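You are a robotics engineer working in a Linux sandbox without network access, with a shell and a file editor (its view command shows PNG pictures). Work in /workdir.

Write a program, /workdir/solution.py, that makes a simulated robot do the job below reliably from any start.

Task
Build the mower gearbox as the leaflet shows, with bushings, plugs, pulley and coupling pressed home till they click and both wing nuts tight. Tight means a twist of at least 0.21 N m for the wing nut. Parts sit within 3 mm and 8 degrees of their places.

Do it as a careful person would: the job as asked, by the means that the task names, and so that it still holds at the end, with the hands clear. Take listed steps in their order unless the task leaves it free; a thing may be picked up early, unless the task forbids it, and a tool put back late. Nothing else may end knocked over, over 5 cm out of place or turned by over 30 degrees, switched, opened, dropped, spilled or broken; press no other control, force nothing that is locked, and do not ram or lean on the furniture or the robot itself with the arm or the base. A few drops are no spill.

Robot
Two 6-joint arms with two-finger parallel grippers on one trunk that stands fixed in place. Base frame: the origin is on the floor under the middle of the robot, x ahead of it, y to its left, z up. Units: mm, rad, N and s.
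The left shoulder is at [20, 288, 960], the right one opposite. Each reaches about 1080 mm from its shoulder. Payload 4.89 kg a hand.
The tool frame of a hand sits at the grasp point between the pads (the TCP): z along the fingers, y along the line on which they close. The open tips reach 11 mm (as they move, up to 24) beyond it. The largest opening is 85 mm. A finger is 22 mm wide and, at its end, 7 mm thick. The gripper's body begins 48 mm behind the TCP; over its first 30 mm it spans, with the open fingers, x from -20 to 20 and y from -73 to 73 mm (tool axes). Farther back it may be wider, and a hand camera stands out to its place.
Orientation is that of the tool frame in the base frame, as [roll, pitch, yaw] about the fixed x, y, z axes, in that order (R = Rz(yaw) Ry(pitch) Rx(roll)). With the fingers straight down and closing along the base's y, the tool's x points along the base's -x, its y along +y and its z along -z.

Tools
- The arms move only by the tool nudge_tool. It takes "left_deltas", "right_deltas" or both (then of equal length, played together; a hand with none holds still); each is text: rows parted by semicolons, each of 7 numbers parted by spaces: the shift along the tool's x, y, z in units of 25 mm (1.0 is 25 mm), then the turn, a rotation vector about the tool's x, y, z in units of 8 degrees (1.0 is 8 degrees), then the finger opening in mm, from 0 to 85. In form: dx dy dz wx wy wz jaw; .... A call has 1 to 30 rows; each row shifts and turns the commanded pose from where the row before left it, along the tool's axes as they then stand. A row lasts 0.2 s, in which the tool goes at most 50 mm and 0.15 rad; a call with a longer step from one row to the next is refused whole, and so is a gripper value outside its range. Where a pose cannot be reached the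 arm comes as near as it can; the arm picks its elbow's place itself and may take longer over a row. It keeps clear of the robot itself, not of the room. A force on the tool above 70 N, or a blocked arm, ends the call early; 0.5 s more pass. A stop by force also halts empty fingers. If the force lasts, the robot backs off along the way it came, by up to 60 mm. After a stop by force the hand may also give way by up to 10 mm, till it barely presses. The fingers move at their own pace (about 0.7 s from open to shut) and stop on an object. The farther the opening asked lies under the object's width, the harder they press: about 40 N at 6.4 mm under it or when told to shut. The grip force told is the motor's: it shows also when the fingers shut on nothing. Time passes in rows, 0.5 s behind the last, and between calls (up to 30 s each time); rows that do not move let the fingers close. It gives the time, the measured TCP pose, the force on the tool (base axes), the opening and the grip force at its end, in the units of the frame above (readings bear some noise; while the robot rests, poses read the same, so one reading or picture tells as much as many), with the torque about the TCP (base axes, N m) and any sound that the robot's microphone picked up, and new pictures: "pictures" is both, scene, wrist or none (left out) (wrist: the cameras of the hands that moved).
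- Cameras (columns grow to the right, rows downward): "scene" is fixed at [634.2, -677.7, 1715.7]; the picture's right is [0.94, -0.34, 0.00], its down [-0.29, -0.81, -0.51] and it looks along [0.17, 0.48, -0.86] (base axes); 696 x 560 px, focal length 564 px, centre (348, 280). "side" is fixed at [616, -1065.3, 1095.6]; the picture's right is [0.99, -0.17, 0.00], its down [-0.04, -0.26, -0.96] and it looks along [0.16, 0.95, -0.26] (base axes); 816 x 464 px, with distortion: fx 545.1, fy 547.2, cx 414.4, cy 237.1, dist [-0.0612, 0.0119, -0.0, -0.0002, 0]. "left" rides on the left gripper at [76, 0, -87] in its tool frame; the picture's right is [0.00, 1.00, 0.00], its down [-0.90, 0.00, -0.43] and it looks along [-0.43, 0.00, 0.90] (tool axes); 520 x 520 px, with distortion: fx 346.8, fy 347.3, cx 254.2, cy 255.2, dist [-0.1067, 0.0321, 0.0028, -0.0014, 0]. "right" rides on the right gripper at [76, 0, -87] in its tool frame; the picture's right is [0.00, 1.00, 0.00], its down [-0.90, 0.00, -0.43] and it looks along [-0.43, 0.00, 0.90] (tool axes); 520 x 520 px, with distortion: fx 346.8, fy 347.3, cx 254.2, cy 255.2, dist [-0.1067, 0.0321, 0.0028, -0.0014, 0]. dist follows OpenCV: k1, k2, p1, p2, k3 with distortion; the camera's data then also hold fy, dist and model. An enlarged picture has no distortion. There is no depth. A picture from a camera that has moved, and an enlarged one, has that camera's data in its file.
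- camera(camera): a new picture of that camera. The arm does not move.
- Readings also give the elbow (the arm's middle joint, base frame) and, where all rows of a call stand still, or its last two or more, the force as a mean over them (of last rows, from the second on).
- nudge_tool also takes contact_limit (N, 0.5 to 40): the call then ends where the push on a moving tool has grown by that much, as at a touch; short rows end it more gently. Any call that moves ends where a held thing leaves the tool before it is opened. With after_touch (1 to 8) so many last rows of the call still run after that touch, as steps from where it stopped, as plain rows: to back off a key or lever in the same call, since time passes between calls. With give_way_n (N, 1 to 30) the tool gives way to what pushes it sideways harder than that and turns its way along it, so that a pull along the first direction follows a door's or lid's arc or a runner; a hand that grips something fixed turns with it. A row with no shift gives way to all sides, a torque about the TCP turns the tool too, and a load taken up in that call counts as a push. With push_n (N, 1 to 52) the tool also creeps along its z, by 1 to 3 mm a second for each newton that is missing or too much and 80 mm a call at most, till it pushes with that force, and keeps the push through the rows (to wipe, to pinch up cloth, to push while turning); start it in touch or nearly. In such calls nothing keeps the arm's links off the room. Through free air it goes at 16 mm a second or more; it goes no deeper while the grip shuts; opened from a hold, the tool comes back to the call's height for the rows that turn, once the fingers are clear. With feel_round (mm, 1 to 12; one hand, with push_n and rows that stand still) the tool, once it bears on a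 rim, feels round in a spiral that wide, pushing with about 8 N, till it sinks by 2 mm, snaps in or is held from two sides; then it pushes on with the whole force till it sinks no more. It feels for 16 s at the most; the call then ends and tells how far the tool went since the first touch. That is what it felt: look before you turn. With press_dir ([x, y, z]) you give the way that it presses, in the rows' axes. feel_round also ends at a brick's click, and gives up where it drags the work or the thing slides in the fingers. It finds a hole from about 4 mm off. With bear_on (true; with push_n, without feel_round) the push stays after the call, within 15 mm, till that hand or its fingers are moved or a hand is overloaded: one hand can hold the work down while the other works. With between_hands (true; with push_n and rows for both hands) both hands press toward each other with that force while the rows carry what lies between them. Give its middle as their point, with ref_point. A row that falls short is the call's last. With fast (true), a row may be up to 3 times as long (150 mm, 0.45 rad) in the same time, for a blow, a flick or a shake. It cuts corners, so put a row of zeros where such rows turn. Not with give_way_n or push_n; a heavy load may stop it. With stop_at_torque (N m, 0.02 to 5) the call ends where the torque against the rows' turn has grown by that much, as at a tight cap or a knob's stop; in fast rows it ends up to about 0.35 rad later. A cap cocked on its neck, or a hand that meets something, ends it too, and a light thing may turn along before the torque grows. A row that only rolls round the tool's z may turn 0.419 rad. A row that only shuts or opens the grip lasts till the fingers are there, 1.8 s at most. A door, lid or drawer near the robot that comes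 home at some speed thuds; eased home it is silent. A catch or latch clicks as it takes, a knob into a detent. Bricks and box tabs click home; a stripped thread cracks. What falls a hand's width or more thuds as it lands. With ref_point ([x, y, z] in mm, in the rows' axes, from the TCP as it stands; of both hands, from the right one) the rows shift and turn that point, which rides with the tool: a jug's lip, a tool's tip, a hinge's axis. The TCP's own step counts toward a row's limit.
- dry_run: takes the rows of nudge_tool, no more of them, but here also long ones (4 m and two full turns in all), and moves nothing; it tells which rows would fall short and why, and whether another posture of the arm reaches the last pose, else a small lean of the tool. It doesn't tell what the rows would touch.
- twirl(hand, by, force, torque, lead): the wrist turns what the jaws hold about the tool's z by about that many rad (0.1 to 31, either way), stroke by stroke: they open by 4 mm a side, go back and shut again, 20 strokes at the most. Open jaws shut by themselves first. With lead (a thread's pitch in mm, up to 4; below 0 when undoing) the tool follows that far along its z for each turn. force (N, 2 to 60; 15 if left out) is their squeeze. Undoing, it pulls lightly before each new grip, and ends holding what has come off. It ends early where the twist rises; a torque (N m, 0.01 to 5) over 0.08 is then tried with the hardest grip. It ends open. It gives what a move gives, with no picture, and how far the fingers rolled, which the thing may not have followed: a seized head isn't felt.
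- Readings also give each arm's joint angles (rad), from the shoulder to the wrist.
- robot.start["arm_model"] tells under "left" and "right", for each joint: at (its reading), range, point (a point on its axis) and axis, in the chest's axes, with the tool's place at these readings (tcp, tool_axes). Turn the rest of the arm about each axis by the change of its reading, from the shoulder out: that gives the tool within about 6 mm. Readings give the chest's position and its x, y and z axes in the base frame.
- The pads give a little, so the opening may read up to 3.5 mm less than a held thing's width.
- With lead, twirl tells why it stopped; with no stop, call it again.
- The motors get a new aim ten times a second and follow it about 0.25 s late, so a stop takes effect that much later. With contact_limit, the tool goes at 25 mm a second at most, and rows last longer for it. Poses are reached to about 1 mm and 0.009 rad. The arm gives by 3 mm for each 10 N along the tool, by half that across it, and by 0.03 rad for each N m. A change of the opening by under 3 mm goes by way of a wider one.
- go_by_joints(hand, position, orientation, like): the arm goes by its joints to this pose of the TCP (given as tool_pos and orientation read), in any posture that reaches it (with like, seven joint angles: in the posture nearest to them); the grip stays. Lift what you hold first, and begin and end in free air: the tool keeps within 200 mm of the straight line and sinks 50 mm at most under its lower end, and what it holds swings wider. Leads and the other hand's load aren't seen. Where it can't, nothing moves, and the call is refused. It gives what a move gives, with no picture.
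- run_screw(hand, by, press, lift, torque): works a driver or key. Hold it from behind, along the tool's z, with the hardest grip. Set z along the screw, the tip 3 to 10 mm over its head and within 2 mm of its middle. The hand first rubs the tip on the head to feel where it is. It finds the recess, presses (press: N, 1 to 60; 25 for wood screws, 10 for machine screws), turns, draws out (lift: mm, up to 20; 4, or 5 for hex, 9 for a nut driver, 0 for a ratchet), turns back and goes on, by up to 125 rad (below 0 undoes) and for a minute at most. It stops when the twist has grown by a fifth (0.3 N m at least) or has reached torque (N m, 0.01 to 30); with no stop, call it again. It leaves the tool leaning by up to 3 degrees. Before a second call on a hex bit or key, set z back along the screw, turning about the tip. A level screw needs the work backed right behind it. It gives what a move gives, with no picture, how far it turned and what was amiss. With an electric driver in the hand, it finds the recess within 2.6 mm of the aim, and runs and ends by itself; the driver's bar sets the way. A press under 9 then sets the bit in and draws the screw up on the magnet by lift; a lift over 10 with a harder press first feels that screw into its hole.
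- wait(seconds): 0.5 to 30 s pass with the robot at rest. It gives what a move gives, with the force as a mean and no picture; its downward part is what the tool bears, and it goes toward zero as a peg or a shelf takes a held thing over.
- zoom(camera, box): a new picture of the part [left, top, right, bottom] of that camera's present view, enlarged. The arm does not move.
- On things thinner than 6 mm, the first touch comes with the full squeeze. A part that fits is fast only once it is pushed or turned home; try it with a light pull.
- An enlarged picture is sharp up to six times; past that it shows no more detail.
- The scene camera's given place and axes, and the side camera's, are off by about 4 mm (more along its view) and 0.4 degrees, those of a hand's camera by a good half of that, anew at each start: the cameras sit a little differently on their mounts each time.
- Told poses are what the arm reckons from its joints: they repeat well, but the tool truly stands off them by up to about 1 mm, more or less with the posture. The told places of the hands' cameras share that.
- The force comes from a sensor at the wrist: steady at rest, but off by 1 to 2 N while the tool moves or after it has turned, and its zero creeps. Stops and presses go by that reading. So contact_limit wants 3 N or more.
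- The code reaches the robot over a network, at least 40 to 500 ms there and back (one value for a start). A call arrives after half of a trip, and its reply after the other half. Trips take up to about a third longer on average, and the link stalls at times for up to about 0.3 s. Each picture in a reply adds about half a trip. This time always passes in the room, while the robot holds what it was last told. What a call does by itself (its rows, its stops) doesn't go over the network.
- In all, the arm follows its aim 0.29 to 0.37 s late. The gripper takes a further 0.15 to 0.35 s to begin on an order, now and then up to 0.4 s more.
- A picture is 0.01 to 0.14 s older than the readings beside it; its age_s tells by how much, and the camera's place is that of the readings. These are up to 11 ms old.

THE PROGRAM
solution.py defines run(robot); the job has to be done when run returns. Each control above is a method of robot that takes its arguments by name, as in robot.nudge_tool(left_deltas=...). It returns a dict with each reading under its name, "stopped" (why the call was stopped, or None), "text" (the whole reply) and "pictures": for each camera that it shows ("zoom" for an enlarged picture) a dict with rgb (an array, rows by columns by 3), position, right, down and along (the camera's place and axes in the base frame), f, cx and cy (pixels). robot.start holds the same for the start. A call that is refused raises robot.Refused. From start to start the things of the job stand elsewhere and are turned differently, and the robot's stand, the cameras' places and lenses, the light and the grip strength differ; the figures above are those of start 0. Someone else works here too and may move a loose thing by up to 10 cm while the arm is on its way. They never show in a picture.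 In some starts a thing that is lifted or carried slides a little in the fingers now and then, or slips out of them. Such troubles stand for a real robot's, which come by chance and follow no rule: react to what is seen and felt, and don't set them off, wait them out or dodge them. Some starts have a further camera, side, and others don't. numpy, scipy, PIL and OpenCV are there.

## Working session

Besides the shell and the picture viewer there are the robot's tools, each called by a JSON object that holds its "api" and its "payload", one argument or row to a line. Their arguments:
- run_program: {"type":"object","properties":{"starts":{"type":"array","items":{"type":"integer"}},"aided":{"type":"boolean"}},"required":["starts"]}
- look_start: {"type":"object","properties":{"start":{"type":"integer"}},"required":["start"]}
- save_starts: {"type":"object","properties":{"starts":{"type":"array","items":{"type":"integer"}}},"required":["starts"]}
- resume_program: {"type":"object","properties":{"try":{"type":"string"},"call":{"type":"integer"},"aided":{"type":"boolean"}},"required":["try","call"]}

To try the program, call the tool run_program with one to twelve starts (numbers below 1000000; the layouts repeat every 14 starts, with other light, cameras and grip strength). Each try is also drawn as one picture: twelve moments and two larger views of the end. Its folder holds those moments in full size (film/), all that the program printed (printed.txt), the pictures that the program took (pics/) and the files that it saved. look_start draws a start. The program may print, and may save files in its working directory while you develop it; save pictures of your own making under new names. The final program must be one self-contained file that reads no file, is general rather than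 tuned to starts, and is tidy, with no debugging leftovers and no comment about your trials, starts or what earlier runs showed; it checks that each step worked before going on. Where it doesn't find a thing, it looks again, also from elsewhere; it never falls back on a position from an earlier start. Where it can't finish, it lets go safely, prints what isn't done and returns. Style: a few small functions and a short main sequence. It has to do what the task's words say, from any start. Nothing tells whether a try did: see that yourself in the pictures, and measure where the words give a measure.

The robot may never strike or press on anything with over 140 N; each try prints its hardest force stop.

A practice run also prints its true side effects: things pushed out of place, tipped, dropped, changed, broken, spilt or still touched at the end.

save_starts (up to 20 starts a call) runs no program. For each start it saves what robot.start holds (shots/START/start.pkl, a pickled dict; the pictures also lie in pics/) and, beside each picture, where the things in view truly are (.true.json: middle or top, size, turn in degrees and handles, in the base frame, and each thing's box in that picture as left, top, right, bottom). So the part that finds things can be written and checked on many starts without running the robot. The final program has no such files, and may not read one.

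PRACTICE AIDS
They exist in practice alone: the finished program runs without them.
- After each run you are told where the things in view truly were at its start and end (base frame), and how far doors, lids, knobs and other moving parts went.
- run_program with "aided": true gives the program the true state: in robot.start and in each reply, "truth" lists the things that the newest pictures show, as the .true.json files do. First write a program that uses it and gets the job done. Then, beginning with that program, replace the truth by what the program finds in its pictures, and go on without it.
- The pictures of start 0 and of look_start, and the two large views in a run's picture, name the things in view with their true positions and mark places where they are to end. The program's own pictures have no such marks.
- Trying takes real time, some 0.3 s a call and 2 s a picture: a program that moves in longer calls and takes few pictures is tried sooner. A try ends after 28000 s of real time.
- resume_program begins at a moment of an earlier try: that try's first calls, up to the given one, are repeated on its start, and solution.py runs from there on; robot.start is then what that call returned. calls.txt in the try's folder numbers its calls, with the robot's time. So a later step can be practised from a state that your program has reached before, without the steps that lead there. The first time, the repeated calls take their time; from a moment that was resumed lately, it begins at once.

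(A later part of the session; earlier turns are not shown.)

View /workdir/pics/m.png

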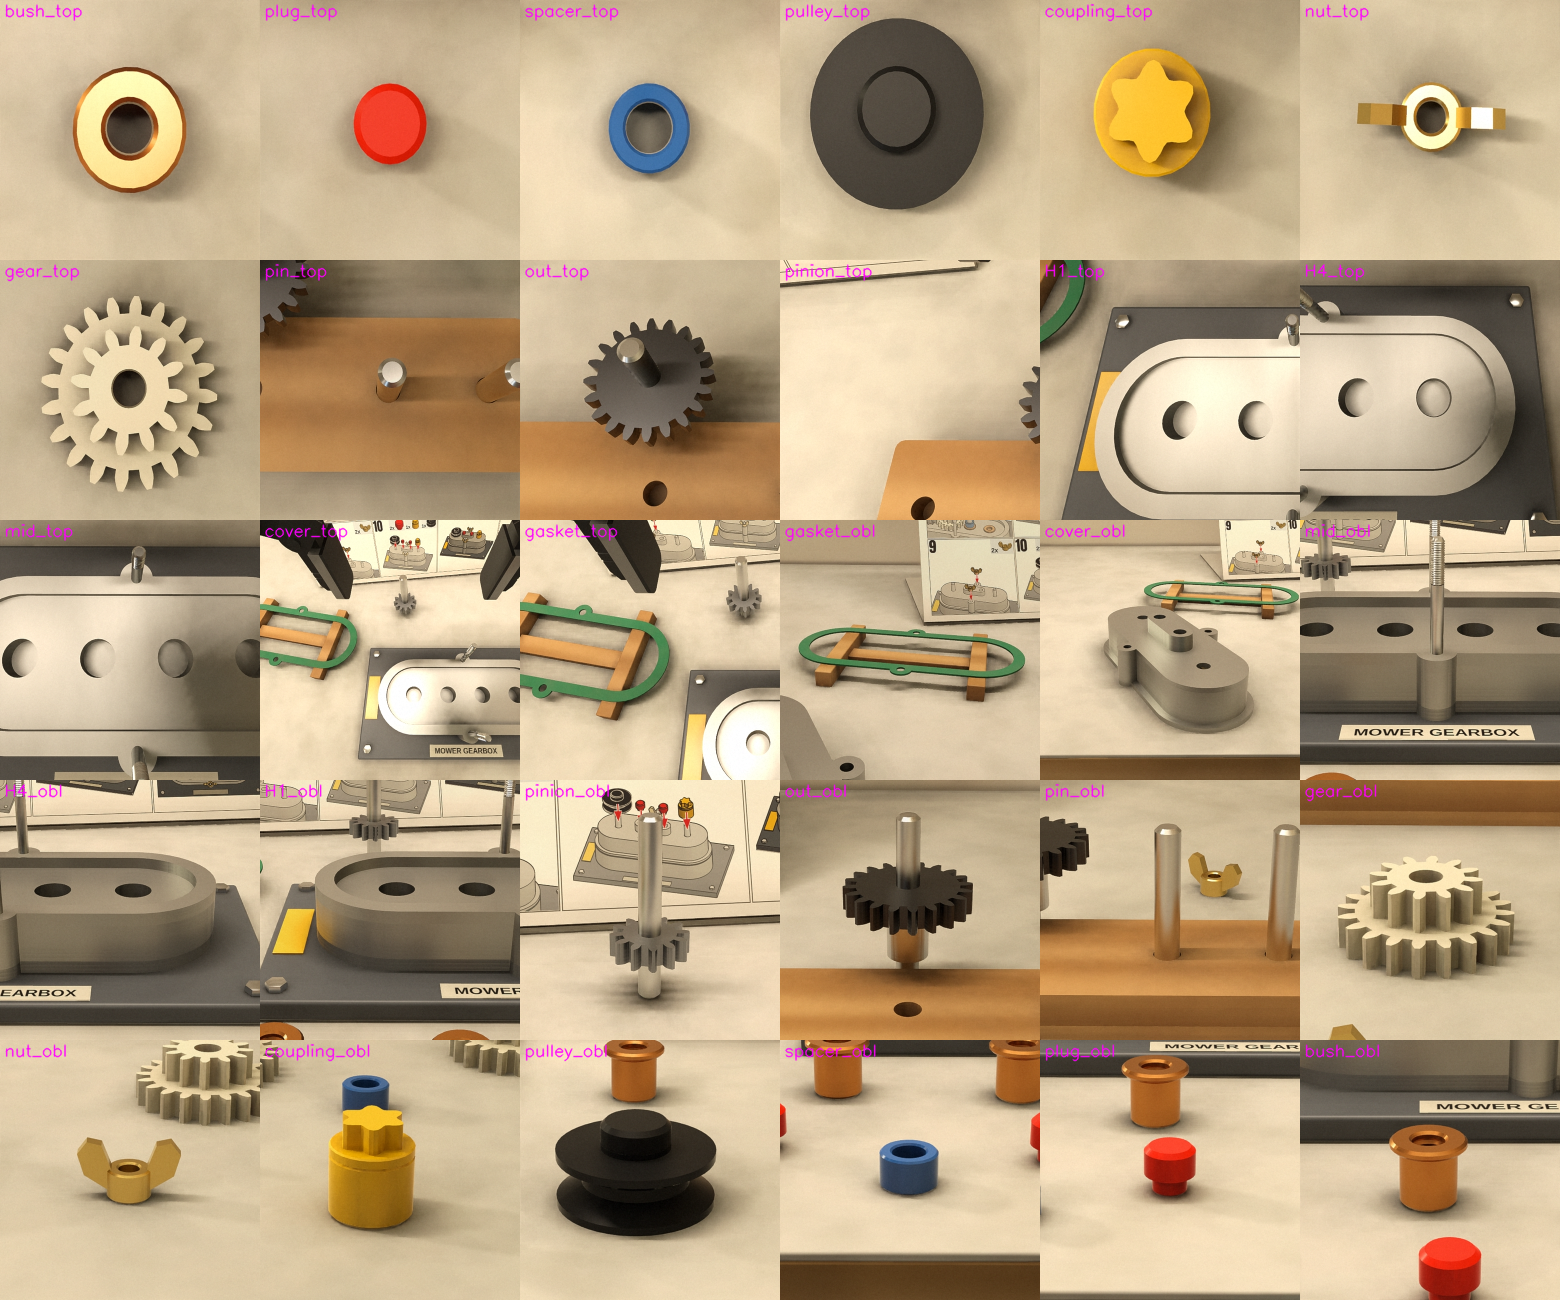

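View /workdir/pics/m2.png

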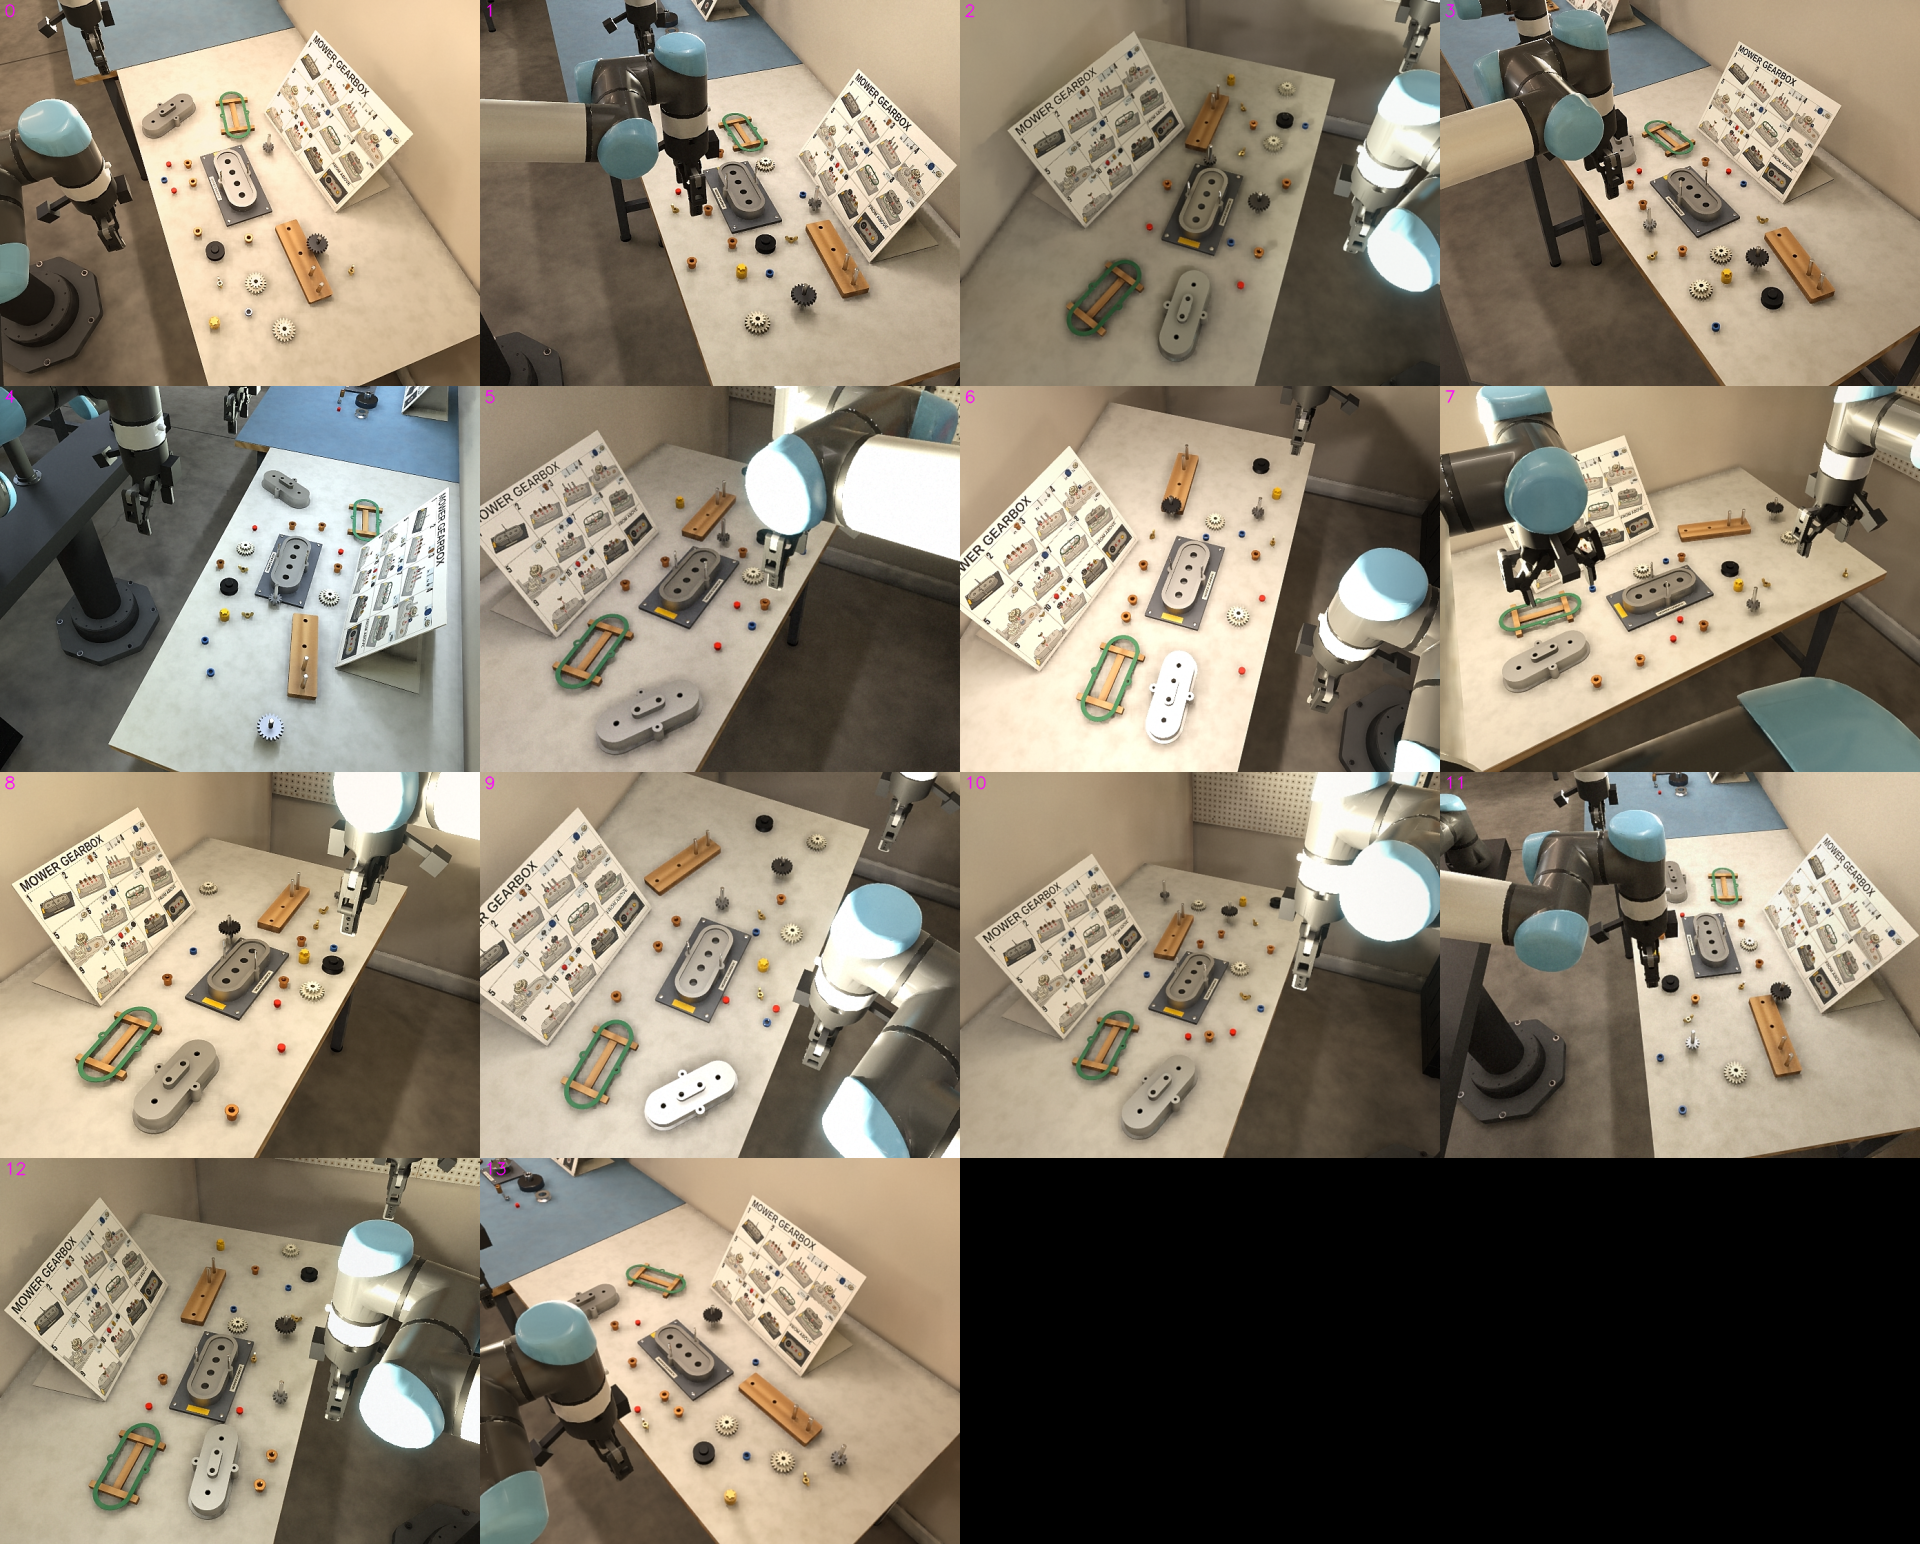

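```bash
cd /workdir/dev; cat e11.py | head -80; echo ------; cat e13.py; echo -----; cat ../runs/014_start14/calls.txt | sed -n 1,12p | cut -c1-300; sed -n 1,200p ../runs/014_start14/printed.txt | cut -c1-170 | head -70
```

```text
def up(a,z=900): a.go([a.p[0],a.p[1],z])
def run(robot):
    a = Arm(robot,'right'); b=Arm(robot,'left')
    b.mv([450,450,1100],0,0)
    a.mv([650,0,900],25.7,0,jaw=36)
    off=pick(a,(714.4,212.7),43,5,22,25.7,0,op=36,lift=50); a.mv([700,100,905],60)
    over(a,(829.6,-100.1),838,off,90,0,pictures='wrist'); sink(a,25,8,'cover',pictures='wrist'); sink(a,34,8,'cover')
    print('cover foot',a.p-off)
    for k in range(3):
        if a.p[2]-off[2]<783.5: break
        a.rel([0,0,0],3,push_n=10,feel_round=2); a.show('feel')
    print('cover foot',a.p-off)
    a.grip(32); a.rel([0,0,70],4,pictures='wrist')
------
def run(robot):
    a = Arm(robot,'right')
    a.grip(42); a.rel([0,0,25]); 
    S=np.array([789.6,-100.1]); z=815.3+3+24
    a.mv([*S,z+25],129,0,jaw=22); a.mv([*S,z],129,0,hold=1); a.show('down'); T0=a.T[2]
    a.grip(0); a.show('grip')
    for k in range(30):
        a.send([[0,0,0,0,0,4/8,0],[0]*7,[0]*7]); print(k,'yaw %.1f'%a.yp()[0],'dT %.2f'%(a.T[2]-T0),'w',a.width,a.rep['right_gripper_force'],a.F,[l for l in a.rep['text'].split('\n') if 'heard' in l])
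        if k==12:
            P=robot.camera(camera='right'); print([t for t in P['truth'] if 'nut' in t['name']]); zoom_at(robot,'right',P['pictures']['right'],(789.5,-100,825),50)
    a.grip(24); a.rel([0,0,25],1,pictures='wrist')
    zoom_at(robot,'right',a.rep['pictures']['right'],(789.5,-100,825),50)
-----
1 2.6 s nudge_tool
2 5.8 s nudge_tool
3 7.5 s nudge_tool
4 9.0 s nudge_tool
5 10.8 s nudge_tool
6 12.6 s nudge_tool
7 14.2 s nudge_tool
8 15.9 s nudge_tool
9 17.7 s nudge_tool
10 19.1 s nudge_tool
11 21.5 s nudge_tool
12 23.2 s nudge_tool
grip t 10.8 p [715.3 -61.4 774.7] F [-0.2 -0.4  0.2] T [ 0.02 -0.02  0.  ] w 23.7 20.5 
   err [0.4  0.35 0.2 ]
sink 12.8/14 t 21.5 p [830.  -39.4 799.1] F [-0.8 -0.6  2.6] T [ 0.06 -0.05 -0.01] w 23.7 21.2 
press 9.7/22 t 29.8 p [829.5 -39.  801.8] F [0.  0.  2.1] T [ 0.   -0.01  0.02] w 0.0 10.9 heard: snap|stopped in row 11 (right hand): 
grip t 39.6 p [ 682.  -217.9  774.8] F [-0.7  0.1  0.3] T [-0.03 -0.09  0.01] w 22.9 21.0 
   err [-0.1   0.35 -0.4 ]
sink 12.6/14 t 50.6 p [829.3 -79.6 798.8] F [-0.1  0.1  0.8] T [-0.03  0.03 -0.02] w 22.9 20.4 
press 9.9/22 t 58.8 p [829.7 -80.4 801.7] F [-0.3  0.1  2. ] T [-0.04 -0.02  0.01] w 0.0 11.1 heard: snap|stopped in row 11 (right hand): 
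grip t 68.7 p [ 803.3 -281.9  774.7] F [-0.4  0.1  0.4] T [-0.02 -0.04  0.02] w 23.1 21.1 
   err [-0.2   0.15 -0.3 ]
sink 3.9/14 t 79.2 p [ 829.7 -119.7  807.5] F [ 0.1  0.5 -0.4] T [-0.06  0.01  0.  ] w 23.1 21.2 stopped in row 6 (right hand): 
feel t 88.7 p [ 829.1 -122.7  798.7] F [1.2 0.5 1.8] T [-0.04  0.03  0.  ] w 22.9 21.4 the right tool went since the first touch: [-0.9, -3.3, -8.5]|stopped in row 3 (rig
press 14.7/22 t 96.6 p [ 830.  -120.4  801.7] F [0.1 0.3 1.4] T [-0.05  0.02 -0.01] w 0.0 10.7 heard: snap|stopped in row 11 (right hand): 
grip t 106.2 p [718.6   7.2 775. ] F [0.5 0.3 0.6] T [-0.06  0.06  0.  ] w 23.1 20.7 
   err [ 0.3   0.15 -0.3 ]
sink 13.0/14 t 117.2 p [ 829.1 -160.7  798.7] F [ 0.2 -0.1  1.5] T [ 0.02  0.04 -0.01] w 23.1 20.9 
press 10.3/22 t 125.6 p [ 829.7 -160.9  801.7] F [0.  0.1 2.2] T [-0.02 -0.01  0.03] w 0.0 10.9 heard: snap|stopped in row 11 (right hand): 
grip t 135.3 p [958.3 -26.3 823. ] F [ 0.9 -0.9  0.8] T [0.09 0.14 0.06] w 9.9 21.1 
   err [-0.1   0.05 -0.5 ]
sink 23.2/23 t 146.8 p [823.3 -41.1 839.3] F [ 0.   0.6 -1.1] T [-0.07 -0.01 -0.04] w 9.9 21.3 
grip t 157.8 p [ 914.2 -431.3  818.4] F [-0.6 -1.8  0.8] T [ 0.3  -0.04 -0.03] w 9.9 20.9 
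   err [ 0.1  -0.15 -0.1 ]
sink 23.1/23 t 170.7 p [829.6 -80.1 829.2] F [0.2 0.4 0.1] T [-0.08  0.03  0.  ] w 9.9 20.5 
grip t 181.9 p [ 914.2 -474.9  818. ] F [0.1 0.5 0.1] T [-0.08 -0.01 -0.01] w 9.9 20.6 
   err [-0.3   0.05 -0.5 ]
sink 23.4/23 t 194.6 p [ 829.7 -120.3  828.1] F [ 0.1 -0.1 -0.1] T [0.01 0.01 0.01] w 9.9 20.6 
grip t 204.8 p [637.7 -18.8 765.8] F [-0.1 -0.1  0.3] T [0.02 0.   0.  ] w 17.7 21.0 
   err [0.4  0.15 0.2 ]
spacer 45.5/47 t 218.8 p [ 829.  -120.   805.5] F [2.6 0.2 1.2] T [ 0.03 -0.11 -0.01] w 17.7 21.2 
grip t 231.8 p [ 778.1 -400.7  775.3] F [ 0.  -0.1  0.1] T [ 0.01 -0.01 -0.01] w 33.5 20.5 
   err [-0.3   0.15  0.4 ]
gear1 48.3/49 t 246.9 p [829.1 -79.5 812.4] F [ 0.1  0.3 -0.8] T [-0.05 -0.01  0.  ] w 33.5 20.5 
grip t 259.7 p [ 799.  -529.6  774.6] F [-0.3 -0.3  0.3] T [ 0.06 -0.04  0.  ] w 33.5 21.0 
   err [ 0.6  -0.05  0.7 ]
gear2 29.3/38 t 274.0 p [ 830. -121.  831.] F [-0.4 -0.4  1.3] T [ 0.06 -0.02  0.01] w 33.5 20.7 stopped in row 19 (right hand): 
gear2 again 0.1/9.600000000000023 t 276.9 p [ 829.2 -120.8  831.1] F [ 0.2 -0.3  1.3] T [ 0.02 -0.04  0.  ] w 33.5 20.6 stopped in row 4 (right hand): 
gear2 again 7.9/9.5 t 279.9 p [ 829.7 -120.5  823.2] F [-0.8 -0.1  3.5] T [-0.02 -0.02  0.  ] w 33.5 20.7 
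grip t 291.0 p [ 734.8 -462.2  765.3] F [-0.2  0.1  0.4] T [-0.01 -0.03  0.  ] w 17.7 21.0 
   err [-0.6  -0.05  0.5 ]
spacer 27.3/27 t 304.1 p [828.9 -80.1 823.5] F [-0.2  0.4  0.1] T [-0.05 -0.03  0.01] w 17.7 20.7 
grip t 315.5 p [ 954.  -370.   826.1] F [-0.3  3.6 -1.4] T [-0.47 -0.16 -0.05] w 9.9 20.5 
   err [-0.2   0.85  0.3 ]
out 57.2/58 t 331.3 p [ 827.6 -160.4  844.2] F [-0.3 -0.1 -1.9] T [0.05 0.01 0.01] w 9.9 21.0 
```

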